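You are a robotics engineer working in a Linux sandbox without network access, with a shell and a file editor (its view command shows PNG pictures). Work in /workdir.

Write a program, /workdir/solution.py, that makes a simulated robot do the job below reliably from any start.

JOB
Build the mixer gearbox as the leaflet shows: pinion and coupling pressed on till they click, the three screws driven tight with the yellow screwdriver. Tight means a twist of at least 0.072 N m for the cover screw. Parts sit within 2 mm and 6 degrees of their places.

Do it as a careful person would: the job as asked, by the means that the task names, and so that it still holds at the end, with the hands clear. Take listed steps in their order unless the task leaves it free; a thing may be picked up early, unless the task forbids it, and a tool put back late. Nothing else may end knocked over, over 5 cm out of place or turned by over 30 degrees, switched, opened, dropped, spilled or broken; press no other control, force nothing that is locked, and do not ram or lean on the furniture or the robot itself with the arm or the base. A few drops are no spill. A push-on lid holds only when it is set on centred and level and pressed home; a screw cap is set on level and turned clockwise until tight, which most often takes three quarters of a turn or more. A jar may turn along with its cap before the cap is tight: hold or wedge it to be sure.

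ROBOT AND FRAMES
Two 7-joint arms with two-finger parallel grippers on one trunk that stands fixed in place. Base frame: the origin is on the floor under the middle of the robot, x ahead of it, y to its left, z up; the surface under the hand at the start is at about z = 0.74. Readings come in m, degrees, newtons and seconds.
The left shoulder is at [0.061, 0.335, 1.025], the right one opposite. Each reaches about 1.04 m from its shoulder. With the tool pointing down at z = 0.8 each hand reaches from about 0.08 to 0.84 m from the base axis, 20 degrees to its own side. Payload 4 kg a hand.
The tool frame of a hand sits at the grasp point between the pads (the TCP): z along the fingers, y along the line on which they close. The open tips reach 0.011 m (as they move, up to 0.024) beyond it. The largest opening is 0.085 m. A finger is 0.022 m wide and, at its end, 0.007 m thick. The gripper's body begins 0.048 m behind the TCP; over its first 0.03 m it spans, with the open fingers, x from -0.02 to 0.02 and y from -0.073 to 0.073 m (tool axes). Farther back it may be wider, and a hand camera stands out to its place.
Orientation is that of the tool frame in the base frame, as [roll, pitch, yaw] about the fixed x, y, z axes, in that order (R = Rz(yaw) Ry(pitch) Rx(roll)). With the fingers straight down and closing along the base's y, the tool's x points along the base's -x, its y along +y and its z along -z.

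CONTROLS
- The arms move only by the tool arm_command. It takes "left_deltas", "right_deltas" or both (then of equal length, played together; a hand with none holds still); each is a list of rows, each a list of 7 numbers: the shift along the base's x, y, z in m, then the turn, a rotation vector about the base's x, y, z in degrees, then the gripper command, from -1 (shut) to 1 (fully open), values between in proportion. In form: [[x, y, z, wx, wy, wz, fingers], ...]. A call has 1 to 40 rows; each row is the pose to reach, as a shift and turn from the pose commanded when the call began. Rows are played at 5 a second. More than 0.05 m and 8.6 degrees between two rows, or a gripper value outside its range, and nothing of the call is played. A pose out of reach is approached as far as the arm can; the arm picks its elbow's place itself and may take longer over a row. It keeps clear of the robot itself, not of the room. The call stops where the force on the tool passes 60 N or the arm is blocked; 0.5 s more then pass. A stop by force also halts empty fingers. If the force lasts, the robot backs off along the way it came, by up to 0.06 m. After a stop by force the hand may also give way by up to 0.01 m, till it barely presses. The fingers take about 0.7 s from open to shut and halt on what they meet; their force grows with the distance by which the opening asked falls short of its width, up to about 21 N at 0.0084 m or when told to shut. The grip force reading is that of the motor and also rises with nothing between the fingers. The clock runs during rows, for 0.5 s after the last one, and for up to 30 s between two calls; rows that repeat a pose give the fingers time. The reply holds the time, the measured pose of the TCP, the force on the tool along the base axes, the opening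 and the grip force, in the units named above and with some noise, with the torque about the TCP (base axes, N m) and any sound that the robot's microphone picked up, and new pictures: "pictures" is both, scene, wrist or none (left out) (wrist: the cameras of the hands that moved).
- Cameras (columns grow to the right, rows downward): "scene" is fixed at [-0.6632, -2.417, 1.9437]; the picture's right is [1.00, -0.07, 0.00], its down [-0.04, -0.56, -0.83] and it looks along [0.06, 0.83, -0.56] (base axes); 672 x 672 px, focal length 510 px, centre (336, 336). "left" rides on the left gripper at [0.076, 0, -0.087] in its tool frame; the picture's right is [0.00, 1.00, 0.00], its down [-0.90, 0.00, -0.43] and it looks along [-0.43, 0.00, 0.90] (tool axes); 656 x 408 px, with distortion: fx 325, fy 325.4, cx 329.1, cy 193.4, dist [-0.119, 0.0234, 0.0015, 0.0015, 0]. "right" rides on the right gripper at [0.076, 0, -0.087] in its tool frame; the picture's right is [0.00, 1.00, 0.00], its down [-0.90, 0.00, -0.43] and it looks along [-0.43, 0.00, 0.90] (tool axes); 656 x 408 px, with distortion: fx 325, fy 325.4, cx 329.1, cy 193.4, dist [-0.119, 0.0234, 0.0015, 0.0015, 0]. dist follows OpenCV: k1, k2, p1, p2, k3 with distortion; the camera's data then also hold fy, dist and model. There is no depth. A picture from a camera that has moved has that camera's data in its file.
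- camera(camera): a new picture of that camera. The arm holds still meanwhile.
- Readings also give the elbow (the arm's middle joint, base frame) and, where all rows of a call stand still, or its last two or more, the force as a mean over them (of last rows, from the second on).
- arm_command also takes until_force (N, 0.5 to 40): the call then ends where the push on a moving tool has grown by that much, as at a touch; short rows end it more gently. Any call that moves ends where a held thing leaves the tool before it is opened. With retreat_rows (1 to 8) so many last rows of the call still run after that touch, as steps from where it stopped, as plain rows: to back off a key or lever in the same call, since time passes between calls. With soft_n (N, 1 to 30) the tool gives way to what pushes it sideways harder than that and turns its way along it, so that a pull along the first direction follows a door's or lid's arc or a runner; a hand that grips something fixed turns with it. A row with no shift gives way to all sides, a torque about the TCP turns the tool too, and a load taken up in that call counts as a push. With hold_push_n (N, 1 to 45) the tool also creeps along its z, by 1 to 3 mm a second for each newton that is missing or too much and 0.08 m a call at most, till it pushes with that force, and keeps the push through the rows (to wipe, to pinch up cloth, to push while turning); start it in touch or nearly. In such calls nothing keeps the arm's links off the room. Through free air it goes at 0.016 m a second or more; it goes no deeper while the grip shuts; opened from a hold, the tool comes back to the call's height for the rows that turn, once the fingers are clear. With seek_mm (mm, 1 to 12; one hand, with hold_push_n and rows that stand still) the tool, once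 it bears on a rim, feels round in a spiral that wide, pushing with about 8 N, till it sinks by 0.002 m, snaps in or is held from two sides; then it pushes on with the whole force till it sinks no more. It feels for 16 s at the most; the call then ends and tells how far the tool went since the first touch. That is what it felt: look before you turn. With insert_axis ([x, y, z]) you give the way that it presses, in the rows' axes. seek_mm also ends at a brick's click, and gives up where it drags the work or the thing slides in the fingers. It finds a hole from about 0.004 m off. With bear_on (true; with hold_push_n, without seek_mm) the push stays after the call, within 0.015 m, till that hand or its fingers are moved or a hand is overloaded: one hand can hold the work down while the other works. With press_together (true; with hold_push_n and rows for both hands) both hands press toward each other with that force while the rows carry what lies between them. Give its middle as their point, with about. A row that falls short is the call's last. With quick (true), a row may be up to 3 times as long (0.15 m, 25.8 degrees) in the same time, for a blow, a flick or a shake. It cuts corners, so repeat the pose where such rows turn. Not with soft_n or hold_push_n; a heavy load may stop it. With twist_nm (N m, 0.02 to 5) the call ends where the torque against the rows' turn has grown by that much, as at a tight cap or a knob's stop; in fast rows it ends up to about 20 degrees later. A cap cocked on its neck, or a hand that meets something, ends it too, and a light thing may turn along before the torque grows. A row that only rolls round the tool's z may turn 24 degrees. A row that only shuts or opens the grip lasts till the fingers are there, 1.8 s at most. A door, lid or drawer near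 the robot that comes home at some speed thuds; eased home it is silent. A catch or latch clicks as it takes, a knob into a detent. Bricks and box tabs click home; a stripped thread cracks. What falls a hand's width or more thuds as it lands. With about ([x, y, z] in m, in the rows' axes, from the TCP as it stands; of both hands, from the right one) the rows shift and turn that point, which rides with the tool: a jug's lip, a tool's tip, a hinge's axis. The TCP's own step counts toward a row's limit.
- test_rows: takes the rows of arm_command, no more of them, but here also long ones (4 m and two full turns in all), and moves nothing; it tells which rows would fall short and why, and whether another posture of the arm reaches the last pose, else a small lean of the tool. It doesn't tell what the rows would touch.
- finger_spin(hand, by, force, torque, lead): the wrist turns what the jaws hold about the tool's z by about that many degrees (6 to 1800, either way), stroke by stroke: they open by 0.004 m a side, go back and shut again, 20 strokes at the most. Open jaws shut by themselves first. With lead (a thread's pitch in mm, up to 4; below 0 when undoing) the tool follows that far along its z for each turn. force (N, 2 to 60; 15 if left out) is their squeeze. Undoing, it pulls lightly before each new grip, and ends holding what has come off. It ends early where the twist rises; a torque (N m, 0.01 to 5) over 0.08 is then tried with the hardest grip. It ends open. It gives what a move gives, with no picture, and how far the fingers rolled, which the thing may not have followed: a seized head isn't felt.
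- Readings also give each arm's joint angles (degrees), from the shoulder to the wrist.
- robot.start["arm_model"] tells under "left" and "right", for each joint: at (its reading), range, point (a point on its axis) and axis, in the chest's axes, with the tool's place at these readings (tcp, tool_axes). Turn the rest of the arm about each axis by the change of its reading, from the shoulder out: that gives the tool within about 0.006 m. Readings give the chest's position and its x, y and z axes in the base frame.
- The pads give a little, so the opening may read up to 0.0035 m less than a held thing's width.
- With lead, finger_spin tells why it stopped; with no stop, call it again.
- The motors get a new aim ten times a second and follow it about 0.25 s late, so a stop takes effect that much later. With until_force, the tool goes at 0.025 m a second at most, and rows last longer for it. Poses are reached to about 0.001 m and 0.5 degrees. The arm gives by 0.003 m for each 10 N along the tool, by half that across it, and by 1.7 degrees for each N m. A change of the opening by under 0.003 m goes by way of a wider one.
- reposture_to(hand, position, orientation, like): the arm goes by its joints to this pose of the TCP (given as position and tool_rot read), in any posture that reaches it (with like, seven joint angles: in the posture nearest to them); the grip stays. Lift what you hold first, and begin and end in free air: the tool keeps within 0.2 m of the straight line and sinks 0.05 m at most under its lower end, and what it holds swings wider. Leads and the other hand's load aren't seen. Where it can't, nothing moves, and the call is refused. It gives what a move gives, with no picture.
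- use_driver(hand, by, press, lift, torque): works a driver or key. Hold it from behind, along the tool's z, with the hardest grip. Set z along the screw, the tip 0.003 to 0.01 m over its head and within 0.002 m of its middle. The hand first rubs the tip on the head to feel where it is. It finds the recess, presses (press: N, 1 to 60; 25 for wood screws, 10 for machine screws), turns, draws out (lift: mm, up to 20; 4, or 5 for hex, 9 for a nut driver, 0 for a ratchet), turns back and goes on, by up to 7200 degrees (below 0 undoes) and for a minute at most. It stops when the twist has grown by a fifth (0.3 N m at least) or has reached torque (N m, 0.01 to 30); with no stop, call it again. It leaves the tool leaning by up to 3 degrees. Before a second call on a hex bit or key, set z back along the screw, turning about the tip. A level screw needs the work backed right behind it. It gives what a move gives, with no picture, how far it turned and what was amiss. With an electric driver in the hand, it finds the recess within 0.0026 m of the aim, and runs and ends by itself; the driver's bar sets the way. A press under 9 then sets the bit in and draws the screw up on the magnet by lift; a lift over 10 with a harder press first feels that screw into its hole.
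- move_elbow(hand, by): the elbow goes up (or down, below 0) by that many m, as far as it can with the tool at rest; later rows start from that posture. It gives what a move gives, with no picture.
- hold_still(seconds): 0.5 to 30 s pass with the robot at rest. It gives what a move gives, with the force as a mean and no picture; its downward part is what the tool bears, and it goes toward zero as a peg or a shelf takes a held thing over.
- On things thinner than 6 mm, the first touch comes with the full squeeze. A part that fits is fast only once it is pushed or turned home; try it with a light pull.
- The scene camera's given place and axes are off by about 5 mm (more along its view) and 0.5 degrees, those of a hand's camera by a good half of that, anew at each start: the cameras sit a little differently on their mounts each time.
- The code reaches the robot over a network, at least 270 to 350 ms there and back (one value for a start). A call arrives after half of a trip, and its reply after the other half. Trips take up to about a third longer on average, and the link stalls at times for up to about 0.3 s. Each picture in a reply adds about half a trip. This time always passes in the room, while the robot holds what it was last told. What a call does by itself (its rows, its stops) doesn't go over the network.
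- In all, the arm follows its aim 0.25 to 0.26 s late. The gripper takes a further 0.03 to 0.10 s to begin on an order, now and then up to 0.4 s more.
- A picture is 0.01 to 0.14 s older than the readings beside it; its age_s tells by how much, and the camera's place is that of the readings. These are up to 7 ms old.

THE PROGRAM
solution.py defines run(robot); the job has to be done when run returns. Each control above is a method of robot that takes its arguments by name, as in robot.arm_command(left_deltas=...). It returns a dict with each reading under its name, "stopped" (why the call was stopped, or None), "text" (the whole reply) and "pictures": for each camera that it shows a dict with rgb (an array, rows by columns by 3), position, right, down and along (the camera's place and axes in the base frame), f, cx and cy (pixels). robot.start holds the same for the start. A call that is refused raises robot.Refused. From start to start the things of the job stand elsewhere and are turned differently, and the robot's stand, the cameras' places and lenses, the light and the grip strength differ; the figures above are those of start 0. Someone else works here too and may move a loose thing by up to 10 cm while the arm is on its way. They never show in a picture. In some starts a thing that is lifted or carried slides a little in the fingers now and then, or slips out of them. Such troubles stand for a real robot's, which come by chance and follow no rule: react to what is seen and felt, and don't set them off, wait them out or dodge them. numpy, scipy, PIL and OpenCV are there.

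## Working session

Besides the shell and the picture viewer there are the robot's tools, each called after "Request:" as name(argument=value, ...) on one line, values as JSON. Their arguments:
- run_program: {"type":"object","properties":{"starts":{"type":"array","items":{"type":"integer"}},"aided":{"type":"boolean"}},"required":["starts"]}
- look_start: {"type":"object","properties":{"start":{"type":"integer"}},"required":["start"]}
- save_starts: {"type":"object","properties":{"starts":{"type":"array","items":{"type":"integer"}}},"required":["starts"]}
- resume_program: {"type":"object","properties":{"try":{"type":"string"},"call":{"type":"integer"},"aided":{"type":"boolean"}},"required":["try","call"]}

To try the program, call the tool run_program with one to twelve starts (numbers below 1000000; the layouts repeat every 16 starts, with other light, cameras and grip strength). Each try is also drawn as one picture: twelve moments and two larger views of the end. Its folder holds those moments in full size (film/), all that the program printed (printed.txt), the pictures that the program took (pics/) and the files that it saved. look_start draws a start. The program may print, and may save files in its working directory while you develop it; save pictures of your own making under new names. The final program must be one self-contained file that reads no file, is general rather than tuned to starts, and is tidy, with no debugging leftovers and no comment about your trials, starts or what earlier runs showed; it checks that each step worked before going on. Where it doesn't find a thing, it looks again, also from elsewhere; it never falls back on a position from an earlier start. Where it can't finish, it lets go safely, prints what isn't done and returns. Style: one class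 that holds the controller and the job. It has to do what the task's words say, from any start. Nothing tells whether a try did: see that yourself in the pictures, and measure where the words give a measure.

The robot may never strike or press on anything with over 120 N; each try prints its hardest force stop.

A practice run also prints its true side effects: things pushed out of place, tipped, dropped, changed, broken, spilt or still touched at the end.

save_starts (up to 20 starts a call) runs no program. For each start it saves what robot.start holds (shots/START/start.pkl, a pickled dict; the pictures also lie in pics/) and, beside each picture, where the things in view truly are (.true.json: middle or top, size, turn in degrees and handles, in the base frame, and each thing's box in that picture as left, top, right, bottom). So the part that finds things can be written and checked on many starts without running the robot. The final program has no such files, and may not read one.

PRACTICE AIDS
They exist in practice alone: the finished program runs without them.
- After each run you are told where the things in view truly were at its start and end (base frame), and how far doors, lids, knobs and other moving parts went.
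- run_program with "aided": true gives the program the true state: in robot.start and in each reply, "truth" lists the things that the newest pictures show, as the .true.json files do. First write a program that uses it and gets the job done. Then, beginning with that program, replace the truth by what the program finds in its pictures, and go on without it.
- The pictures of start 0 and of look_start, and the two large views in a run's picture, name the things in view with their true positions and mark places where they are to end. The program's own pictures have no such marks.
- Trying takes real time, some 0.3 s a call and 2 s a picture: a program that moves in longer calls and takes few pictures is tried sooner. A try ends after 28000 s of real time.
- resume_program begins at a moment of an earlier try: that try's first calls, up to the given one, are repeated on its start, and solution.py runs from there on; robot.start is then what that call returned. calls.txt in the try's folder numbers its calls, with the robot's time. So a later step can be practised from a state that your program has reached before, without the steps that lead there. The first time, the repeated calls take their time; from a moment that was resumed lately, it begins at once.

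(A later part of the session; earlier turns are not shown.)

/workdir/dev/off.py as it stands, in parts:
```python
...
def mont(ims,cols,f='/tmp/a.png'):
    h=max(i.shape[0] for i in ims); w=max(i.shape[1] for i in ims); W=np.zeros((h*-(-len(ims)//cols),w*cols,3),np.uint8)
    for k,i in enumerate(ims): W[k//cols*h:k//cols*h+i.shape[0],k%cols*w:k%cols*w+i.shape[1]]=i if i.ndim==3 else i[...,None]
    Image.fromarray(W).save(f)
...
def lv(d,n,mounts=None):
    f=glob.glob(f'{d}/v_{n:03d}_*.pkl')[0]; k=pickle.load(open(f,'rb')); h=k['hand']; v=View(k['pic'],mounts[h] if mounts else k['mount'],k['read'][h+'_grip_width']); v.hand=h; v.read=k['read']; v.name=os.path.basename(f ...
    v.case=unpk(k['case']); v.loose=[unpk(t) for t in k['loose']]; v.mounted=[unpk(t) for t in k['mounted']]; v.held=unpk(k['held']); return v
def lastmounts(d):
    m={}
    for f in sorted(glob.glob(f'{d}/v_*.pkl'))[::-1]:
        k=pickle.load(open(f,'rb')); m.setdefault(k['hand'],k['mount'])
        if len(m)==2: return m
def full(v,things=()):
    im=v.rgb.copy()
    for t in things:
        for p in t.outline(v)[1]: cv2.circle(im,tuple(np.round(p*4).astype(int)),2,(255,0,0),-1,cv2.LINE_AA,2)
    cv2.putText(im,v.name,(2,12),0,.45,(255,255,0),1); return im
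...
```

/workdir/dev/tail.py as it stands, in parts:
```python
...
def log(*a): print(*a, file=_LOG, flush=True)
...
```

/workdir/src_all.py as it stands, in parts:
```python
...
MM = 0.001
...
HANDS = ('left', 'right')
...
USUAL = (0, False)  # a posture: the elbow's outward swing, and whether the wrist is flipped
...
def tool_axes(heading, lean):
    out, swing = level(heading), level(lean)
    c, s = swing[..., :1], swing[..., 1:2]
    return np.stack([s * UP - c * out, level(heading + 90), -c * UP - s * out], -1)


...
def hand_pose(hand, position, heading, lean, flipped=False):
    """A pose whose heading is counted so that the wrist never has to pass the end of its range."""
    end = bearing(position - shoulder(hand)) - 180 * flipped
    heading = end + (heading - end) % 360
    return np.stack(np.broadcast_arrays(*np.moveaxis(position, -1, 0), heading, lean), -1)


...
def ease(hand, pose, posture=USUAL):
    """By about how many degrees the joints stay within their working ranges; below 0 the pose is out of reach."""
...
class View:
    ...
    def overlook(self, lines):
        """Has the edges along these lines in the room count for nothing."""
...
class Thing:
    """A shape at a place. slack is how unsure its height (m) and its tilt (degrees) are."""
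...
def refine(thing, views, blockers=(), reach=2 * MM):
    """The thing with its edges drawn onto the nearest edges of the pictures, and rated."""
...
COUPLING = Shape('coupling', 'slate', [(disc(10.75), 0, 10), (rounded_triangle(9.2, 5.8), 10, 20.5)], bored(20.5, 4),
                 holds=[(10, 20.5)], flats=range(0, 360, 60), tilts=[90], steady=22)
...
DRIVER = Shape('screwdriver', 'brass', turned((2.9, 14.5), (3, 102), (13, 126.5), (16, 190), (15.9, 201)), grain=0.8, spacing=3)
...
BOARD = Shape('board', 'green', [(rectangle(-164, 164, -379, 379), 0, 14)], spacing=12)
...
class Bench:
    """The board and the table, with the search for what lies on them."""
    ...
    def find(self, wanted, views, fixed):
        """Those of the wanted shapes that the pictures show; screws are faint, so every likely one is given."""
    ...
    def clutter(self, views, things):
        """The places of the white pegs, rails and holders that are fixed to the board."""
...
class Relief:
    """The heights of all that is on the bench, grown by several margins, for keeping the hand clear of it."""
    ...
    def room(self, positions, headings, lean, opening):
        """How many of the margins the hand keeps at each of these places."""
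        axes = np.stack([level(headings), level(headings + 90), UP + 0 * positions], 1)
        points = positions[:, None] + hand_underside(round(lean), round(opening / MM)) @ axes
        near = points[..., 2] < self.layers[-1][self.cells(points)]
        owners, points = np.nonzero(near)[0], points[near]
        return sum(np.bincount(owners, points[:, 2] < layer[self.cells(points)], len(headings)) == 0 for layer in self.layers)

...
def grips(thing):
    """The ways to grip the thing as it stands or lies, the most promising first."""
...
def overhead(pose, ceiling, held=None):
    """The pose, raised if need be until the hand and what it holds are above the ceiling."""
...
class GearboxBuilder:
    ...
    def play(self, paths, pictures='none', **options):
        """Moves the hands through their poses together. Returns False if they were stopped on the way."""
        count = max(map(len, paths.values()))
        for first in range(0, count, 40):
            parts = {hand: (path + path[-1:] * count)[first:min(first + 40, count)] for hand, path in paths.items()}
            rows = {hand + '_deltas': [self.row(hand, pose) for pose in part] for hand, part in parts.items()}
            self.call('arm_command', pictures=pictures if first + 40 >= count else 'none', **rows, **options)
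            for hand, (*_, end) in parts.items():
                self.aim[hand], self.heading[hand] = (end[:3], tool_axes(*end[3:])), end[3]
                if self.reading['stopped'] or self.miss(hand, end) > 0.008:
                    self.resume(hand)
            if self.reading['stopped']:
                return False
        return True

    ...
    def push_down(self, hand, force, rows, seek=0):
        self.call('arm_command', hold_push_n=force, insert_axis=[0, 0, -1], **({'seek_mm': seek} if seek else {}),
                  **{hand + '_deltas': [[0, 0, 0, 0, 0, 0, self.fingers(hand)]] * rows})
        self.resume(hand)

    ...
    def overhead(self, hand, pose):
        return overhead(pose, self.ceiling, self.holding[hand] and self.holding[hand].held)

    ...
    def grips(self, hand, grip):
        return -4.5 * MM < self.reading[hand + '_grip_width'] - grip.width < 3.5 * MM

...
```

```bash
cd /workdir; grep -h "grasp [lr]\|insert [lr]\|set down" runs/02[234]*/log.txt | grep -v "w 3[23]\.[0-9]/33\|/56" | grep -o "([0-9]*, [A-Za-z]*)" | sort | uniq -c; F='s/arm_command //; s/hold_push_n/push/; s/ T \[[^]]*\]//; s/ q \[[^]]*\]//'; grep -B9 -A6 "!! insert" runs/024_start8/log.txt | sed "$F" | cut -c1-250; echo; grep -B6 -A5 "!! insert" runs/024_start11/log.txt | sed "$F" | cut -c1-250; grep -B3 -A3 "!! grasp" runs/024_start9/log.txt | sed "$F" | cut -c1-200; grep "!! tighten" runs/024_start11/log.txt
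```

```text
      1 (0, True)
   insert l124/4 foot-goal [-1.3 -1.7 -0.4] F [1.2, 4.0, 6.1]
   inspect v66 m0.78 err [ 1.4  0.7 -0.5] tilt 0/0 | case err [ 0.3  0.7 -0.5] tilt 0/0
MOUNTED bearing t705 rt1099 #261
   seen v67 cover m0.74 e27.9 err [ 0.7 -0.2 -0.7] tilt 0/0
   grasp r201/0 w 39.0/39.0 open 53 held [-0.7 -0.  28.3] plan [-0.  -0.  28.4]
     #280 t748 r {'push': 6} [490.2 -51.2 881. ] F [-2.1, -1.6, 5.7] w39.2  []
     #286 t774 r {'push': 6, 'seek_mm': 3} [488.8 -51.6 880.8] F [6.0, 0.3, 4.3] w39.2  ['the right tool went since the first touch: [-0.0016, -0.0007, -0.0003]']
     #295 t790 r {'push': 6, 'seek_mm': 4} [490.3 -51.  880.3] F [0.0, -0.8, 1.7] w38.8 stopped in row 5 (right hand): it sank and bears again, or is held from two sides; the commanded pos ['the right tool went since the first touch: [-0.0001, -0.000
     #303 t819 r {'push': 6, 'seek_mm': 5} [490.7 -50.8 879.5] F [-0.8, 0.2, 3.5] w38.8  ['the right tool went since the first touch: [0.0, -0.0003, -0.0014]']
  !! insert #305 v67: the cover does not go onto its seat
     #310 t835 r {'until_force': 1.5} [ 513.6 -240.1  797. ] F [-0.1, -0.1, -0.3] w38.8 stopped in row 7 (right hand): the force on the tool changed by as much as was asked; the commanded  []
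   set down r201/0 [ 512.7 -239.2  792. ]
stock river(-130,-266)t86_18 pling(-36,119)14 screw(94,-69)6 screw(-170,-87)5 screw(-188,-11)5 cover(23,-190)34
   seen v76 cover m0.75 e28.3 err [ 0.7 -0.1 -0.9] tilt 0/0
   grasp r201/0 w 38.7/39.0 open 53 held [ 0.6 -0.  29.3] plan [-0.  -0.  28.4]
     #331 t903 r {'push': 6} [490.7 -49.  875.6] F [-0.9, -1.2, 3.5] w38.7  []

MOUNTED short bush t476 rt876 #177
   seen v29 bearing m0.80 e15.9 err [0.1 0.8 0.7] tilt 0/0
   grasp r165/0 w 27.5/28.0 open 42 held [-1.  -0.  27.7] plan [ 0.  -0.  26.7]
     #192 t525 r {'push': 8, 'seek_mm': 3} [638.9 -95.5 867. ] F [-0.2, -0.6, -0.1] w27.0 stopped in row 5 (right hand): it sank and bears again, or is held from two sides; the commanded pos ['the right tool went since the first touch: [-0.001, 0.000
     #198 t552 r {'push': 8, 'seek_mm': 4} [637.5 -97.7 866.7] F [9.0, -3.6, 7.5] w26.4  ['the right tool went since the first touch: [-0.0025, -0.002, -0.0003]']
     #204 t566 r {'push': 8, 'seek_mm': 5} [639.6 -98.2 866.3] F [-0.1, 1.2, 0.6] w26.4 stopped in row 5 (right hand): it sank and bears again, or is held from two sides; the commanded pos ['the right tool went since the first touch: [0.0003, -0.003,
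  !! insert #206 v29: the bearing does not go onto its seat
     #211 t582 r {'until_force': 1.5} [ 459.9 -231.   784.2] F [-0.9, -0.7, 0.9] w26.4 stopped in row 9 (right hand): the force on the tool changed by as much as was asked; the commanded  []
   set down r165/0 [ 460.1 -230.2  781.4]
stock cover(56,-256)34 river(-130,-266)t86_15 pling(-141,23)13 screw(-80,-297)7 screw(69,24)6 screw(-197,110)5 aring(-180,-180)19
   seen v38 bearing m0.80 e15.9 err [0.9 1.1 0.7] tilt 0/0
   grasp r165/0 w 26.6/28.0 open 42 held [-0.9  0.  27.6] plan [ 0.   0.  26.7]
   seen v55 screw m0.35 e5.4 err [ 1.   0.6 -0.3] tilt 0/0
   seen v56 screw m0.45 e4.3 err [ 0.4  0.4 -0.3] tilt 0/0
     #313 t839 r {'until_force': 5} [ 346.  -177.2  780.2] F [0.7, -0.2, 0.0] w17.2 stopped in row 3 (right hand): the force on the tool changed by as much as was asked; the commanded  []
  !! grasp #313 v56: the fingers met something beside the screw
stock river(-130,-265)t86_15 pling(-84,-236)15 screw(-192,-178)3
   studied v67 screw at [-192.4 -178.7] was e3.2 t0: m0.39 e6.2 err [ 0.5  0.5 -0.3] tilt 0/0 
   seen v68 screw m0.39 e3.4 err [ 0.2  0.2 -0.3] tilt 0/0
  !! tighten #1064 v147: the screwdriver is not back at its place
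  !! tighten #1095 v157: the screwdriver is not back at its place
```

```bash
cd /workdir; grep "!! fetch" runs/024_start15/log.txt | head -2; cat > /tmp/v6.py <<'E'
exec(open('/workdir/dev/off.py').read())
import re,time
d='/workdir/runs/024_start15'; n=int(re.search(r'!! fetch #\d+ v(\d+)',open(d+'/log.txt').read())[1])
m=lastmounts(d); sv=[lv(d,i,m) for i in range(n+1,n+9)]; k=lv(d,n); case=k.case
B=Bench(refine(Thing(BOARD,case.foot-[.0256,0,.014],np.eye(3)),sv,[case],4*MM),sv)
for w in sv: w.overlook(B.edges)
fixed=[case]+k.mounted; loose=B.find(Counter([COUPLING,DRIVER]),sv,fixed); cl=B.clutter(sv,fixed+loose)
c=[t for t in loose if t.shape is COUPLING][0]; print(c.middle,c.tilt)
for name,fx in (('built',fixed),('bare',[case])):
  R=Relief(B,fx,cl); seen={}
  for g in grips(c):
    pos=g.foot-tool_axes(g.headings,g.lean)@g.held.foot; room=min(R.room(pos,g.headings,g.lean,g.width)[0],R.room(pos,g.headings,g.lean,g.width+.006)[0])
    e=[[round(float(ease(h,p,USUAL)[0])) for p in (hand_pose(h,pos,g.headings,g.lean),overhead(hand_pose(h,pos,g.headings,g.lean),.884,g.held))] for h in HANDS]
    key=(round(g.headings[0]),g.lean)
    if room>seen.get(key,(-1,))[0]: seen[key]=(int(room),e)
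  print(name); print('\n'.join(f'{k} {v}' for k,v in sorted(seen.items()) if max(v[1][0][0],v[1][1][0])>-15))
mont([full(sv[4]),full(sv[5])],2)
E
python /tmp/v6.py
```

```text
  !! fetch #1042 v192: there is no way to grip the coupling
  !! fetch #1048 v200: there is no way to grip the coupling
[ 0.7907 -0.0321  0.7636] 4.122940033309676e-05
built
(-229, 20) (0, [[5, -20], [-20, -20]])
(-229, 25) (0, [[19, 8], [-20, -20]])
(-229, 30) (0, [[29, 22], [-20, -20]])
(-169, 15) (4, [[-20, -20], [6, -20]])
(-169, 20) (0, [[-20, -20], [24, 13]])
(-169, 25) (0, [[6, -20], [28, 26]])
(-169, 30) (0, [[17, 7], [18, 33]])
(-109, 20) (0, [[-20, -20], [2, -20]])
(-109, 25) (0, [[-20, -20], [12, -2]])
(-109, 30) (0, [[-20, -20], [20, 11]])
(-49, -30) (0, [[11, 4], [-20, -20]])
(-49, -25) (0, [[4, -1], [-20, -20]])
(-49, -20) (0, [[-1, -20], [-20, -20]])
(11, -30) (0, [[17, 7], [-4, -10]])
(11, -25) (0, [[6, -20], [-11, -14]])
(11, -20) (0, [[-20, -20], [-14, -16]])
(71, -30) (0, [[-20, -20], [20, 11]])
(71, -25) (0, [[-20, -20], [12, -2]])
(71, -20) (0, [[-20, -20], [2, -20]])
bare
(-229, 20) (4, [[0, -20], [-20, -20]])
(-229, 25) (3, [[17, 6], [-20, -20]])
(-229, 30) (3, [[27, 19], [-20, -20]])
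(-169, 15) (4, [[-20, -20], [10, -11]])
(-169, 20) (4, [[-20, -20], [22, 11]])
(-169, 25) (3, [[4, -20], [29, 25]])
(-169, 30) (2, [[17, 7], [18, 33]])
(-109, 20) (2, [[-20, -20], [-1, -20]])
(-109, 25) (0, [[-20, -20], [12, -2]])
(-109, 30) (0, [[-20, -20], [20, 11]])
(-49, -30) (3, [[10, 4], [-20, -20]])
(-49, -25) (3, [[3, -1], [-20, -20]])
(-49, -20) (4, [[-2, -20], [-20, -20]])
(11, -30) (0, [[17, 7], [-4, -10]])
(11, -25) (1, [[5, -20], [-11, -14]])
(11, -20) (3, [[-20, -20], [-14, -16]])
(71, -30) (0, [[-20, -20], [20, 11]])
(71, -25) (0, [[-20, -20], [12, -2]])
(71, -20) (2, [[-20, -20], [-1, -20]])
```

```bash
cd /workdir; ls; wc -l src/*.py dev/*.py; cat mk.sh; cat /tmp/ed.py
```

```text
__pycache__
dev
mk.sh
pics
runs
shots
solution.py
src
src_all.py
start0
   179 src/a_head.py
   181 src/b_view.py
   197 src/c_shape.py
    78 src/d_parts.py
   215 src/e_find.py
   270 src/f_plan.py
   649 src/g_job.py
    79 dev/collect.py
    57 dev/core.py
    30 dev/exp1.py
    24 dev/exp2.py
    97 dev/exp3.py
    19 dev/kin.py
    37 dev/mo.py
    58 dev/mock.py
    12 dev/mont.py
    46 dev/off.py
    84 dev/tail.py
    52 dev/vis.py
    13 dev/vm.py
    22 dev/x1.py
  2399 total
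#!/bin/sh
# mk.sh [dev [extra]] : builds solution.py
cd /workdir; cat src/[a-z]_*.py > solution.py
[ "$1" = dev ] && cat dev/tail.py $2 >> solution.py
python -m py_compile solution.py && wc -l solution.py
def sub(f,a,b):
    f='/workdir/src/'+[x for x in __import__('os').listdir('/workdir/src') if x.startswith(f+'_') and x.endswith('.py')][0] if len(f)==1 else f
    s=open(f).read(); assert s.count(a)==1,(f,a[:80],s.count(a)); open(f,'w').write(s.replace(a,b))
def between(f,a,b,new):
    f='/workdir/src/'+[x for x in __import__('os').listdir('/workdir/src') if x.startswith(f+'_') and x.endswith('.py')][0] if len(f)==1 else f
    s=open(f).read(); assert s.count(a)==1,(a,s.count(a)); i=s.index(a); j=s.index(b,i+1) if b else len(s); open(f,'w').write(s[:i]+new+s[j:])
```

```bash
cd /workdir; sed -n 1,420p src/g_job.py
```

```text
# ---------------------------------------------------------------- the controller and the job

class GearboxBuilder:
    ATTEMPTS = 10
    HOVER = 0.055
    POSTURES = {USUAL: 0, (0, True): 2, (45, True): 3, (45, False): 3}  # with what each costs in planning
    TOOL_POSTURES = {(0, True): 0, (20, True): 0, USUAL: 4}
    DRIVING_POSTURE = (80, True)
    STROKE, PRESS, TWIST = 100, 6, 0.1  # degrees, N and N m; the screws are tight from 0.072 N m on
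    EASING = np.array([6, 1.5, 0]) * MM  # how far a stroke may ease the screwdriver back: along the pads and across them

    def __init__(self, robot):
        self.robot, self.reading = robot, dict(robot.start)
        self.posture = dict.fromkeys(HANDS, USUAL)
        self.opening = dict.fromkeys(HANDS, FULLY_OPEN)
        self.holding = dict.fromkeys(HANDS)
        self.aim, self.heading = {}, {}
        for hand in HANDS:
            self.resume(hand)
        self.mounts = {hand: np.zeros(6) for hand in HANDS}
        self.bench = self.case = self.clutter = None
        self.ceiling = BOARD_TOP + 0.13
        self.wanted = [seat.shape for seat in GEAR_TRAIN + SCREW_SEATS + [COUPLING_SEAT]] + [DRIVER]
        self.loose, self.mounted, self.tight, self.struck, self.views = [], [], [], [], []
        self.stale = False  # whether things may lie elsewhere than listed
        self.taken_at = {}  # for each hand, where it took what it holds
        self.driver_home = None
        self.setbacks = Counter()  # how often each hand has failed in each posture in the present step

    # ------------------------------------------------------------ moving

    def call(self, control, **arguments):
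        try:
            self.reading.update(getattr(self.robot, control)(**arguments))
        except self.robot.Refused as refusal:
            raise Trouble(f'{control} was refused: {refusal}') from None

    def measured(self, hand):
        return (np.array(self.reading[hand + '_position']),
                Rotation.from_euler('xyz', self.reading[hand + '_tool_rot'], degrees=True).as_matrix())

    def joints(self, hand):
        return np.array(self.reading[hand + '_joint angles'])

    def swivel(self, hand):
        position, axes = self.measured(hand)
        _, up, out = elbow_frame(hand, position - WRIST_TO_TCP * axes[:, 2])
        upper_arm = self.reading[hand + '_elbow'] - shoulder(hand)
        return np.degrees(np.arctan2(upper_arm @ out, upper_arm @ up))

    def pose(self, hand):
        position, axes = self.aim[hand]
        heading = self.heading[hand] + wrap(bearing(axes[:, 1]) - 90 - self.heading[hand])
        return np.array([*position, heading, np.degrees(np.arctan2(-axes[:, 2] @ level(heading), -axes[2, 2]))])

    def miss(self, hand, pose):
        return np.linalg.norm(self.measured(hand)[0] - pose[:3])

    def fingers(self, hand):
        return 2 * self.opening[hand] / FULLY_OPEN - 1

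    def row(self, hand, pose):
        position, axes = self.aim[hand]
        rotation = Rotation.from_matrix(tool_axes(*pose[3:]) @ axes.T).as_rotvec(degrees=True)
        return [float(value) for value in (*(pose[:3] - position), *rotation, self.fingers(hand))]

    def path(self, hand, stops, step=0.045):
        here, poses = self.pose(hand), []
        for stop in stops:
            way = stop - here
            count = int(max(np.linalg.norm(way[:3]) / step, np.hypot(*way[3:]) / 8)) + 1
            poses += [here + way * (i + 1) / count for i in range(count)] + [stop]
            here = stop
        return poses + [here]

    def play(self, paths, pictures='none', **options):
        """Moves the hands through their poses together. Returns False if they were stopped on the way."""
        count = max(map(len, paths.values()))
        for first in range(0, count, 40):
            parts = {hand: (path + path[-1:] * count)[first:min(first + 40, count)] for hand, path in paths.items()}
            rows = {hand + '_deltas': [self.row(hand, pose) for pose in part] for hand, part in parts.items()}
            self.call('arm_command', pictures=pictures if first + 40 >= count else 'none', **rows, **options)
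            for hand, (*_, end) in parts.items():
                self.aim[hand], self.heading[hand] = (end[:3], tool_axes(*end[3:])), end[3]
                if self.reading['stopped'] or self.miss(hand, end) > 0.008:
                    self.resume(hand)
            if self.reading['stopped']:
                return False
        return True

    def resume(self, hand):
        """Takes the measured pose for the commanded one, after a call that ended in a place of its own."""
        self.aim[hand] = self.measured(hand)
        if self.posture[hand] == USUAL:
            self.heading[hand] = bearing(self.aim[hand][0] - shoulder(hand)) + 180 - SIDE[hand] * self.joints(hand)[6]

    def move(self, hand, *stops, step=0.045, **options):
        if not self.play({hand: self.path(hand, stops, step)}, **options):
            raise Trouble('the move was stopped: ' + self.reading['stopped'])

    def settle(self, hand, pose, tolerance):
        """Goes to the pose and corrects until the hand, or the foot of what it holds, is there within the tolerance."""
        point = self.holding[hand].held.foot if self.holding[hand] else np.zeros(3)
        for tries_left in range(6, -1, -1):
            self.move(hand, pose, step=0.02)
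            position, axes = self.measured(hand)
            error = position - pose[:3] + (axes - tool_axes(*pose[3:])) @ point
            if np.linalg.norm(error) < (tolerance if tries_left else 3 * MM):
                return
            self.aim[hand] = pose[:3] + 0.7 * error, self.aim[hand][1]
        raise Trouble('the hand does not get to its place')

    def push_down(self, hand, force, rows, seek=0):
        self.call('arm_command', hold_push_n=force, insert_axis=[0, 0, -1], **({'seek_mm': seek} if seek else {}),
                  **{hand + '_deltas': [[0, 0, 0, 0, 0, 0, self.fingers(hand)]] * rows})
        self.resume(hand)

    def unload(self, hand):
        """Gives way sideways until the hand no longer strains at what it holds."""
        for _ in range(3):
            force = np.array(self.reading[hand + '_force'][:2])
            if np.hypot(*force) > 2:
                self.move(hand, self.pose(hand) + [*np.clip(0.22 * force, -2, 2) * MM, 0, 0, 0])

    def set_fingers(self, hand, opening):
        self.opening[hand] = opening
        self.move(hand, self.pose(hand))

    def overhead(self, hand, pose):
        return overhead(pose, self.ceiling, self.holding[hand] and self.holding[hand].held)

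    def swing(self, hand, joints, floor=0):
        """Goes by the joints to these angles, with the TCP no lower than the floor. Tells whether the arm could."""
        (x, y, z), rotation = hand_frame(hand, joints)
        try:
            self.call('reposture_to', hand=hand, position=[float(x), float(y), float(max(z, floor))],
                      orientation=rotation.as_euler('xyz', degrees=True).tolist(), like=joints.tolist())
        except Trouble:
            return False
        return True

    def swing_high(self, hand, joints):
        """Swings to these angles in short stages, turning the wrist while the arm is held high."""
        start, load = self.joints(hand), self.holding[hand]
        stops = np.array([start, [*ARM_HIGH, *start[4:]], [*ARM_HIGH, *joints[4:]], joints])
        stages = [q for a, b in zip(stops, stops[1:]) for q in np.linspace(a, b, int(abs(b - a).max() / 40) + 2)[1:]]
        for stage in stages[:-1]:
            self.swing(hand, stage, self.ceiling + 0.18 + (np.linalg.norm(load.held.foot) if load else 0))
        return self.swing(hand, joints)

    def gateway(self, hand, pose, posture):
        """A pose high over this one, drawn in or stood up as far as the posture needs."""
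        inward = np.array([*level(bearing(shoulder(hand) - pose[:3])), 0, 0])
        poses = [raised(self.overhead(hand, (pose + pull * inward) * [1, 1, 1, 1, share]), SWING)
                 for pull, share in product(np.arange(0, 0.25, 0.04), (1, 0.75, 0.5))]
        return max(poses, key=lambda pose: min(ease(hand, pose, posture), 6))

    def reposture(self, hand, pose, posture):
        """Goes to the pose in another posture; where it can't, the arm ends midway in its usual one."""
        self.move(hand, raised(self.overhead(hand, self.pose(hand)), SWING))
        joints = joint_angles(hand, pose, *posture)[0]
        arrived = self.swing(hand, joints) or self.swing_high(hand, joints)
        if not arrived:
            self.swing_high(hand, joint_angles(hand, hand_pose(hand, MIDWAY[hand] + 0.16 * UP, 180, 0), *USUAL)[0])
        self.posture[hand], self.heading[hand] = posture if arrived else USUAL, pose[3]
        self.resume(hand)
        if not arrived:
            raise Trouble('the arm cannot change its posture')

    def tidy_posture(self, hand):
        """Brings the arm back to its usual posture if it has drifted from it. Tells whether it had."""
        q = self.joints(hand)
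        drifted = self.posture[hand] != USUAL or q[1] < 0 or q[5] < 0 or abs(q[4]) > 120 or abs(self.swivel(hand)) > 65
        if drifted:
            self.reposture(hand, self.gateway(hand, hand_pose(hand, MIDWAY[hand], 180, 0), (15, False)), (15, False))
            self.posture[hand] = USUAL
            self.resume(hand)
        return drifted

    def travel(self, hand, pose, posture=USUAL):
        """Takes the hand to the pose over the top of everything, with the other one out of the way."""
        self.park(HANDS[hand == 'left'])
        here = self.pose(hand)
        if posture != USUAL:
            pose = pose + [0, 0, 0, 360 * round((here[3] - pose[3]) / 360), 0]
        way, above = pose - here, self.overhead(hand, pose)
        if posture == self.posture[hand] and np.hypot(*way[:2]) < 0.012 and np.hypot(*way[3:]) < 6:
            self.move(hand, pose)
            return
        if posture != USUAL:
            self.reposture(hand, self.gateway(hand, pose, posture), posture)
            self.move(hand, above)
        else:
            self.tidy_posture(hand)
            self.move(hand, self.overhead(hand, self.pose(hand)), above)
            if self.tidy_posture(hand):
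                self.move(hand, above)
        if self.miss(hand, above) > 0.01:
            raise Trouble('the place is out of reach')
        self.move(hand, pose)

    def park(self, hand):
        if self.miss(hand, PARKED[hand]) > 0.02:
            self.tidy_posture(hand)
            self.move(hand, self.overhead(hand, self.pose(hand)), hand_pose(hand, PARKED[hand], 180, 0))

    # ------------------------------------------------------------ looking

    def view(self, hand):
        view = View(self.reading['pictures'][hand], self.mounts[hand], self.reading[hand + '_grip_width'])
        view.overlook(self.bench.edges if self.bench else ())
        return view

    def look(self, hand):
        self.call('camera', camera=hand)
        return self.view(hand)

    def look_at(self, hand, target, distance, facing, lean):
        self.travel(hand, viewpoint(hand, target, distance, facing, lean))
        return self.look(hand)

    def survey(self, centre, turned_by):
        """Pictures of the whole bench, taken with both hands side by side."""
        views = []
        for hand in HANDS:
            self.opening[hand] = FULLY_OPEN
            self.tidy_posture(hand)
        for x, y in ((-0.155, 0.3), (-0.155, 0.1), (0.04, 0.1), (0.04, 0.3)):
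            paths = {}
            for hand, target in zip(HANDS, (centre + [x, y, 0], centre + [x, y - 0.4, 0])):
                facing = 180 - SIDE[hand] * turned_by - bearing(target - shoulder(hand))
                paths[hand] = self.path(hand, [self.overhead(hand, self.pose(hand)), viewpoint(hand, target, 0.3, facing, 25)])
            if not self.play(paths, pictures='wrist'):
                raise Trouble('the survey was stopped: ' + self.reading['stopped'])
            views += [self.view(hand) for hand in HANDS]
        return views

    def find_bench(self):
        """Finds the board and the case, and learns from the holes in its posts how the cameras sit on the hands."""
        views = [View(self.robot.start['pictures']['scene'], np.zeros(6))] + [self.view(hand) for hand in HANDS]
        centre, yaw = find_board(views, BOARD_TOP, 2 * BOARD.corners.max(0)) or (np.array([0.57, 0, BOARD_TOP]), 0)
        for turned_by in (0, 30):
            self.views = self.survey(centre, turned_by)
            centre, yaw = find_board(self.views, BOARD_TOP, 2 * BOARD.corners.max(0)) or (centre, yaw)
            guess = Thing(CASE, centre + CASE_ON_BOARD * level(yaw), turn(UP, yaw - 90))
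            views = self.views + [self.look_at(hand, guess.foot + POST_TOP * MM * UP, 0.21, facing, lean)
                                  for hand in HANDS for facing, lean in ((70, 5), (180, 20), (290, 5))]
            self.case = fit_case(guess, views, 0.025, list(self.mounts.values()))
            if self.case:
                board = Thing(BOARD, self.case.foot - CASE_ON_BOARD * level(yaw) - BOARD.height * UP, self.case.axes @ turn(UP, 90))
                self.bench = Bench(refine(board, self.views, [self.case], 4 * MM), self.views)
                self.ceiling = self.bench.top + 0.13
                return
        raise Missing('the gear case was not found')

    def fixed(self):
        return [self.case] + self.mounted

    def besides(self, thing):
        return [other for other in self.fixed() + self.loose if other is not thing]

    def take_stock(self, afresh=True):
        """Lists the loose things that the latest survey shows; unless afresh, those that it confirms are kept."""
        known = [thing for thing in self.loose
                 if not afresh and credible(rated(thing, best_views(self.views, thing.middle, 3), self.fixed()))]
        missing = Counter(self.wanted) - Counter(thing.shape for thing in known)
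        self.loose = known + self.bench.find(missing, self.views, self.fixed() + known)
        self.clutter = self.bench.clutter(self.views, self.fixed() + self.loose)
        self.stale = False

    def pick_out(self, shape):
        """A loose thing of this shape; if there is none, the bench is looked over again, from other sides too."""
        for turned_by in (None, 0, 30, -30, 55, -55)[self.stale:]:
            if turned_by is not None:
                self.views = self.survey(self.bench.board.foot + BOARD.height * UP, turned_by)
                self.take_stock(afresh=turned_by != 0)
            things = [thing for thing in self.loose if thing.shape is shape and (credible(thing) or self.doubts(thing) < 2)]
            for thing in sorted(things, key=lambda thing: (not credible(thing), self.doubts(thing), -thing.evidence)):
                plain = shape in (COVER, DRIVER) or thing.tilt < 1 and credible(thing, 1.25)
                found = thing if plain else self.study(thing)
                if found:
                    return found
        raise Missing(f'the {shape.name} was not found')

    def doubts(self, thing):
        """How often a thing of this shape at this place has come to nothing."""
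        return sum(other.shape is thing.shape and np.linalg.norm(other.middle - thing.middle) < 0.008 for other in self.struck)

    def strike(self, thing):
        self.loose.remove(thing)
        self.struck.append(thing)

    def relist(self, thing, fit):
        self.loose[self.loose.index(thing)] = fit
        return fit

    def study(self, thing):
        """The loose thing as close pictures from three sides show it; if they don't, it is struck off the list."""
        hand = min(HANDS, key=lambda hand: np.linalg.norm(thing.middle - shoulder(hand)))
        relief, lifts, views = Relief(self.bench, self.fixed() + self.loose, self.clutter), np.arange(0, 0.25, 0.01), []
        self.opening[hand] = FULLY_OPEN
        for facing, lean in ((100, 0), (180, 20), (260, 0)):
            pose = viewpoint(hand, thing.middle, 0.15 + 2 * thing.shape.extent, facing, lean, floor=0)
            room = relief.room(raised(pose, lifts - 0.01)[:, :3], pose[3] + 0 * lifts, pose[4], FULLY_OPEN)
            self.travel(hand, raised(pose, lifts[room.argmax()]))
            views.append(self.look(hand))
        fit = self.bench.locate(thing.shape, thing.middle, views, self.besides(thing))
        if credible(fit, 0.9) and not (thing.shape is SCREW and self.bench.fixture(fit, views, self.besides(thing))):
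            return self.relist(thing, fit)
        self.strike(thing)
        return None

    def relocate(self, hand, thing):
        """The loose thing as the hand sees it from where it is, or else as a study finds it."""
        guess = thing if thing.shape is COVER else replace(thing, slack=Thing.slack)
        fit = sighted(guess, self.look(hand), 6 * MM, self.besides(thing))
        fit = self.relist(thing, replace(fit, slack=thing.slack)) if credible(fit) else self.study(thing)
        if not fit:
            raise Trouble(f'the {thing.shape.name} is not where it was seen')
        return fit

    # ------------------------------------------------------------ handling

    def planner(self, thing):
        hands, costs = (self.driving_hands(), self.TOOL_POSTURES) if thing.shape is DRIVER else (dict.fromkeys(HANDS, 0), self.POSTURES)
        postures = {hand: {posture: extra + cost + self.setbacks[hand, posture] for posture, cost in costs.items()}
                    for hand, extra in hands.items()}
        return Planner(Relief(self.bench, self.besides(thing), self.clutter), self.ceiling,
                       {hand: self.pose(hand) for hand in HANDS}, postures)

    def plan(self, thing, goal):
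        """A plan for taking the thing to the goal; else for standing it up on a free spot, or shifting it there."""
        planner = self.planner(thing)
        if thing.shape is DRIVER:
            plan = planner.borrow(thing, self.driver_home or thing)
        else:
            direct = goal and (thing.tilt < (20 if thing.shape is COVER else 1) or thing.shape is SCREW)
            choices, spots = grips(thing), planner.resting_places(thing.shape, self.case.axes)
            plan = (direct and planner.plan(choices, [goal]) or planner.plan(choices, spots, loosely=True)
                    or planner.plan(shifting_grips(thing), spots, loosely=True))
        if not plan:
            self.strike(thing)
            raise Crowded(f'there is no way to grip the {thing.shape.name}')
        return plan

    def fetch(self, shape, goal=None):
        """Picks up a thing, a part for its goal, and returns the plan that it was gripped for."""
        thing = self.pick_out(shape)
        try:
            return self.pick_up(thing, goal)
        except Crowded:
            self.make_room(thing)
            raise

    def make_room(self, thing):
        """Moves the nearest small part from beside the thing to a free spot."""
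        def gap(other):
            return np.linalg.norm(thing.placed(thing.shape.corners) - other.middle, axis=1).min() - other.shape.radius

        neighbours = [other for other in self.loose if other.shape not in (COVER, DRIVER, SCREW) and gap(other) < 0.045]
        if neighbours:
            self.loose.append(thing)
            self.set_down(self.pick_up(min(neighbours, key=gap), None).put)

    def pick_up(self, thing, goal):
        plan = self.plan(thing, goal)
        for _ in range(3):
            take = plan.take
            self.opening[take.hand] = min(take.opening + 0.02, FULLY_OPEN)
            self.approach(take, self.HOVER)
            thing = self.relocate(take.hand, thing)
            plan = self.plan(thing, goal)
            if plan.take.hand == take.hand and abs(wrap(plan.take.pose[3] - take.pose[3])) < 25:
                break
        self.grasp(plan, thing)
        return plan

    def approach(self, reach, height):
        """Goes to this height over a planned pose. A way that fails counts against that hand and posture."""
        try:
            self.travel(reach.hand, raised(reach.pose, height), reach.posture)
        except Trouble:
            self.setbacks[reach.hand, reach.posture] += 3
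            raise

    def grasp(self, plan, thing):
        take, grip, hand = plan.take, plan.grip, plan.take.hand
        clear = thing.placed(thing.shape.corners)[:, 2].max() + 0.028 - take.pose[2]
        self.opening[hand] = take.opening
        self.approach(take, self.HOVER)
        pose = np.array([*take.pose[:3], *self.pose(hand)[3:]])
        self.strike(thing)
        self.settle(hand, raised(pose, min(clear, 0.03)), (take.opening - grip.width) / 6)
        if not self.play({hand: self.path(hand, [pose], 0.008)}, until_force=5) and self.miss(hand, pose) > 2.5 * MM:
            raise Trouble(f'the fingers met something beside the {thing.shape.name}')
        self.set_fingers(hand, 0)
        if not self.grips(hand, grip):
            self.release(take)
            raise Trouble(f'the fingers did not close on the {thing.shape.name}')
        position, axes = self.measured(hand)
        foot = (grip.foot - position) @ axes
        self.holding[hand] = replace(grip, held=replace(grip.held, foot=np.array([foot[0], grip.held.foot[1], foot[2]])))
        self.taken_at[hand] = take
        if thing.shape is DRIVER:
            self.driver_home = self.driver_home or thing
        self.move(hand, raised(pose, 0.02), self.overhead(hand, raised(pose, 0.02)))
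        self.check_grip(hand)

    def grips(self, hand, grip):
        return -4.5 * MM < self.reading[hand + '_grip_width'] - grip.width < 3.5 * MM

    def check_grip(self, hand):
        if not self.grips(hand, self.holding[hand]):
            raise Trouble(f'the {self.holding[hand].held.shape.name} is not in the fingers as it should be')

    def in_hand(self, hand):
        """The held thing, where it is in the room."""
        position, axes = self.measured(hand)
        held = self.holding[hand].held
        return replace(held, foot=position + axes @ held.foot, axes=axes @ held.axes)
```

```bash
cd /workdir; sed -n 420,649p src/g_job.py
```

```text
        return replace(held, foot=position + axes @ held.foot, axes=axes @ held.axes)

    def release(self, reach):
        hand = reach.hand
        self.set_fingers(hand, max(reach.opening, min(self.reading[hand + '_grip_width'] + 5 * MM, FULLY_OPEN)))
        self.holding[hand] = None
        self.move(hand, raised(self.pose(hand), 0.02), step=0.01)
        self.move(hand, self.overhead(hand, self.pose(hand)))

    def lower(self, hand, by):
        """Lowers the hand until it or its load touches something."""
        self.play({hand: self.path(hand, [raised(self.pose(hand), -by)], 0.003)}, until_force=1.5)

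    def set_down(self, put):
        self.approach(put, 0.02)
        self.lower(put.hand, 0.024)
        self.release(put)

    def goal(self, seat):
        return Thing(seat.shape, self.case.placed(np.array([*seat.xy, seat.height]) * MM), self.case.axes)

    def insert(self, put, seat):
        """Feels the held part onto its seat and presses it home."""
        hand, goal, lift = put.hand, self.goal(seat), (seat.entry - seat.height + 2) * MM
        self.approach(put, lift + 0.012)
        orientation = self.pose(hand)[3:]
        pose = np.array([*goal.foot - tool_axes(*orientation) @ self.holding[hand].held.foot, *orientation])
        for seek in seat.seeks:
            self.check_grip(hand)
            self.settle(hand, raised(pose, lift), 0.6 * MM)
            self.push_down(hand, seat.push, 5 if seek else 12, seek)
            self.check_grip(hand)
            if 'snap' in self.reading['text'] if seat.clicks else self.in_hand(hand).foot[2] - goal.foot[2] < 1.5 * MM:
                self.unload(hand)
                return
            self.move(hand, raised(self.pose(hand), 0.004), step=0.002)
            self.move(hand, raised(self.pose(hand), pose[2] + lift + 0.012 - self.pose(hand)[2]), step=0.01)
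        raise Trouble(f'the {seat.shape.name} does not go onto its seat')

    def inspect(self, hand, part, match):
        """Looks, from up to three sides, whether the part is at its place. One that sits askew counts as loose."""
        self.opening[hand] = FULLY_OPEN
        views = []
        for facing in (180, 120, 240):
            views.append(self.look_at(hand, part.middle, 0.19, facing, 18))
            if sighted(part, views[-1], 2 * MM, self.fixed()).match > match:
                return
        askew = replace(part.moved(3 * MM * UP), slack=(4 * MM, 8))
        askew = refine(refine(askew, views, self.fixed(), 5 * MM), views, self.fixed())
        if credible(askew) and askew.match > match:
            self.loose.append(askew)
        raise Trouble(f'the {part.shape.name} is not seen on its seat')

    def mount(self, seat):
        """Mounts a part. Returns False if it could only be laid ready for that."""
        goal = self.goal(seat)
        plan = self.fetch(seat.shape, goal)
        if plan.goal is not goal:
            self.set_down(plan.put)
            return False
        self.insert(plan.put, seat)
        if seat.shape is COUPLING:
            goal.axes = turn(UP, bearing(self.in_hand(plan.put.hand).axes[:, 0]))
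        self.release(plan.put)
        self.inspect(plan.put.hand, goal, seat.match)
        self.mounted.append(goal)
        self.wanted.remove(seat.shape)
        self.loose = [thing for thing in self.loose if thing.shape in self.wanted]
        return True

    # ------------------------------------------------------------ driving the screws

    def driving_hands(self):
        """The hands that reach the screws well, each with its cost: the screwdriver lies ready for the right one."""
        reach = {hand: np.hypot(*(post_holes(self.case) - shoulder(hand))[:, :2].T).max() for hand in HANDS}
        return {hand: cost for hand, cost in zip(HANDS, (8, 0)) if reach[hand] <= max(0.765, min(reach.values()))}

    def driving_pose(self, hand, tip, heading):
        """The pose in which the held screwdriver stands upright with its tip at this place."""
        held = self.holding[hand].held
        lean = np.degrees(np.arctan2(held.axis[0], -held.axis[2]))
        heading = self.heading[hand] + wrap(heading - self.heading[hand])
        return np.array([*tip - tool_axes(heading, lean) @ held.foot, heading, lean])

    def sight_bit(self, hand, height):
        """Measures in a picture, which is returned, how the screwdriver is held; its tip is at this height."""
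        view, driver = self.look(hand), self.in_hand(hand)
        ring = driver.placed([0, 0, DRIVER.prisms[0][2]])
        mark = ring + 2.4 * MM * unit(np.cross(driver.axis, np.cross(view.place - ring, driver.axis)))
        pixel = find_bit(view, view.project(mark), 14)
        if pixel is None:
            raise Trouble('the screwdriver has shifted in the fingers')
        eye, ray = view.place + driver.foot - mark, view.ray(pixel)
        (position, axes), held = self.measured(hand), self.holding[hand].held
        foot = (eye + ray * (height - eye[2]) / ray[2] - position) @ axes
        swing = np.cross(held.axis, unit(held.foot - held.axis * (held.axis @ held.foot) - foot))
        self.holding[hand].held = replace(held, foot=foot, axes=Rotation.from_rotvec(swing).as_matrix() @ held.axes)
        return view

    def gauge_bit(self, hand, screw, heading):
        """Finds the tip by resting it on the cover beside the screw."""
        spot = self.case.placed([*0.8 * self.case.local(screw.foot)[:2], COVER_TOP * MM])
        self.move(hand, self.driving_pose(hand, spot + 0.02 * UP, heading))
        self.push_down(hand, 3, 14)
        self.sight_bit(hand, spot[2])
        self.move(hand, raised(self.pose(hand), 0.02))

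    def take_aim(self, hand, screw, heading, trust):
        """Holds the bit over the screw and measures both in one picture; trust is the picture's weight for the screw."""
        self.move(hand, self.driving_pose(hand, screw.placed(RECESS * UP) + 0.014 * UP, heading))
        if self.swivel(hand) < self.DRIVING_POSTURE[0] - 15:
            elbow = joint_angles(hand, self.pose(hand), *self.DRIVING_POSTURE)[1]
            self.call('move_elbow', hand=hand, by=float(elbow[2] - self.reading[hand + '_elbow'][2]))
        self.check_grip(hand)
        view = self.sight_bit(hand, self.in_hand(hand).foot[2])
        fit = sighted(screw, view, 3 * MM, self.besides(screw) + [self.in_hand(hand)])
        if fit.match > 0.25:
            screw.foot[:2] += trust * (fit.foot - screw.foot)[:2]

    def stroke(self, hand, recess, heading, hold):
        """Presses the bit into the recess and turns, easing the tip back towards its place hold in tool axes.

        Returns how far over the recess the tip ended, and whether the twist stopped the turn."""
        start = self.driving_pose(hand, recess + 0.006 * UP, heading)
        self.settle(hand, start, 0.7 * MM)
        drift = tool_axes(0, start[4]) @ (self.holding[hand].held.foot - hold)
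        back = turn(UP, heading) @ np.clip(drift, -self.EASING, self.EASING)
        turning = [swung(start + [*back * min(2 * share, 1), 0, 0], recess, -share * self.STROKE)
                   for share in np.linspace(0, 1, 15)[1:]]
        self.play({hand: [start] * 6 + turning}, hold_push_n=self.PRESS, insert_axis=[0, 0, -1], twist_nm=self.TWIST)
        self.resume(hand)
        over, twisted = self.in_hand(hand).foot[2] - recess[2], 'torque' in (self.reading['stopped'] or '')
        lifted = raised(self.pose(hand), max(0.014 - over, 0.012))
        returning = [swung(lifted, recess, angle) for angle in np.linspace(0, start[3] - lifted[3], 15)]
        if not self.play({hand: self.path(hand, [lifted]) + returning}):
            raise Trouble('the move was stopped: ' + self.reading['stopped'])
        return over, twisted

    def drive(self, hand, screw, hold):
        """Drives a screw in, stroke by stroke, until its head is down and it has withstood the twist three times.

        Where a stroke ends at an unexpected height, the tip is gauged anew and the next stroke measures the screw."""
        heading = bearing(screw.foot - shoulder(hand)) + self.STROKE / 2
        self.travel(hand, self.driving_pose(hand, screw.foot + 0.035 * UP, heading), self.DRIVING_POSTURE)
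        highest = self.goal(SCREW_SEATS[0]).foot[2]
        lowest, stops, gauged = highest - SCREW_TRAVEL, 0, False
        for _ in range(50):
            if not gauged:
                self.gauge_bit(hand, screw, heading)
            self.take_aim(hand, screw, heading, 0.4 if gauged else 1)
            over, twisted = self.stroke(hand, screw.placed(RECESS * UP), heading, hold)
            height = screw.foot[2] + over
            screw.foot[2] = np.clip(screw.foot[2] + (0.4 if gauged else 1) * over - 0.15 * MM, lowest, highest)
            gauged = abs(over) < 2 * MM
            stops = stops + 1 if twisted and height < lowest + 2.5 * MM else 0
            if stops == 3:
                return
        raise Trouble('a screw does not get tight')

    def tighten(self):
        """Drives the screws that are not tight yet and lays the screwdriver back where it lay."""
        plan = self.fetch(DRIVER)
        hand = plan.take.hand
        self.move(hand, self.overhead(hand, np.array([*self.pose(hand)[:4], -20])))
        for screw in self.mounted:
            if screw.shape is SCREW and screw not in self.tight:
                self.drive(hand, screw, plan.grip.held.foot)
                self.tight.append(screw)
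        self.set_down(plan.put)
        self.opening[hand] = FULLY_OPEN
        driver = sighted(plan.goal, self.look_at(hand, plan.goal.middle, 0.26, 180, 25), 0.02, self.fixed())
        if not credible(driver):
            raise Trouble('the screwdriver is not back at its place')
        self.loose.append(driver)
        return True

    # ------------------------------------------------------------ the job

    def prepare(self):
        self.find_bench()
        self.take_stock()
        return True

    def recover(self):
        """Gets the hands up and free: what one still holds goes back to where it was taken from."""
        self.stale = True
        for hand in HANDS:
            self.move(hand, self.overhead(hand, self.pose(hand)), step=0.015)
            if self.holding[hand] and self.reading[hand + '_grip_width'] > 3 * MM:
                self.set_down(self.taken_at[hand])
            self.holding[hand] = None

    def persist(self, step):
        """Tries a step until it has worked. Tells whether it has."""
        self.setbacks.clear()
        for attempt in range(self.ATTEMPTS):
            try:
                if attempt:
                    self.recover()
                if step():
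                    return True
            except Trouble as trouble:
                print(f'Trouble: {trouble}.')
                if isinstance(trouble, Missing):
                    break
        return False

    def withdraw(self, hand):
        """Parks the hand; what it could not put back is first lowered onto whatever is under it."""
        if self.holding[hand]:
            self.lower(hand, 0.3)
            self.release(self.taken_at[hand])
        self.park(hand)

    def build(self):
        steps = [('finding the case', self.prepare)]
        steps += [(f'mounting the {seat.shape.name}', partial(self.mount, seat)) for seat in GEAR_TRAIN + SCREW_SEATS]
        steps += [('driving the screws tight', self.tighten), ('mounting the coupling', partial(self.mount, COUPLING_SEAT))]
        while steps and self.persist(steps[0][1]):
            steps.pop(0)
        for ending in [self.recover] + [partial(self.withdraw, hand) for hand in HANDS]:
            try:
                ending()
            except Trouble as trouble:
                print(f'Trouble: {trouble}.')
        print('Not done: ' + ', '.join(name for name, _ in steps) + '.' if steps else 'The gearbox is built.')


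def run(robot):
    GearboxBuilder(robot).build()
```

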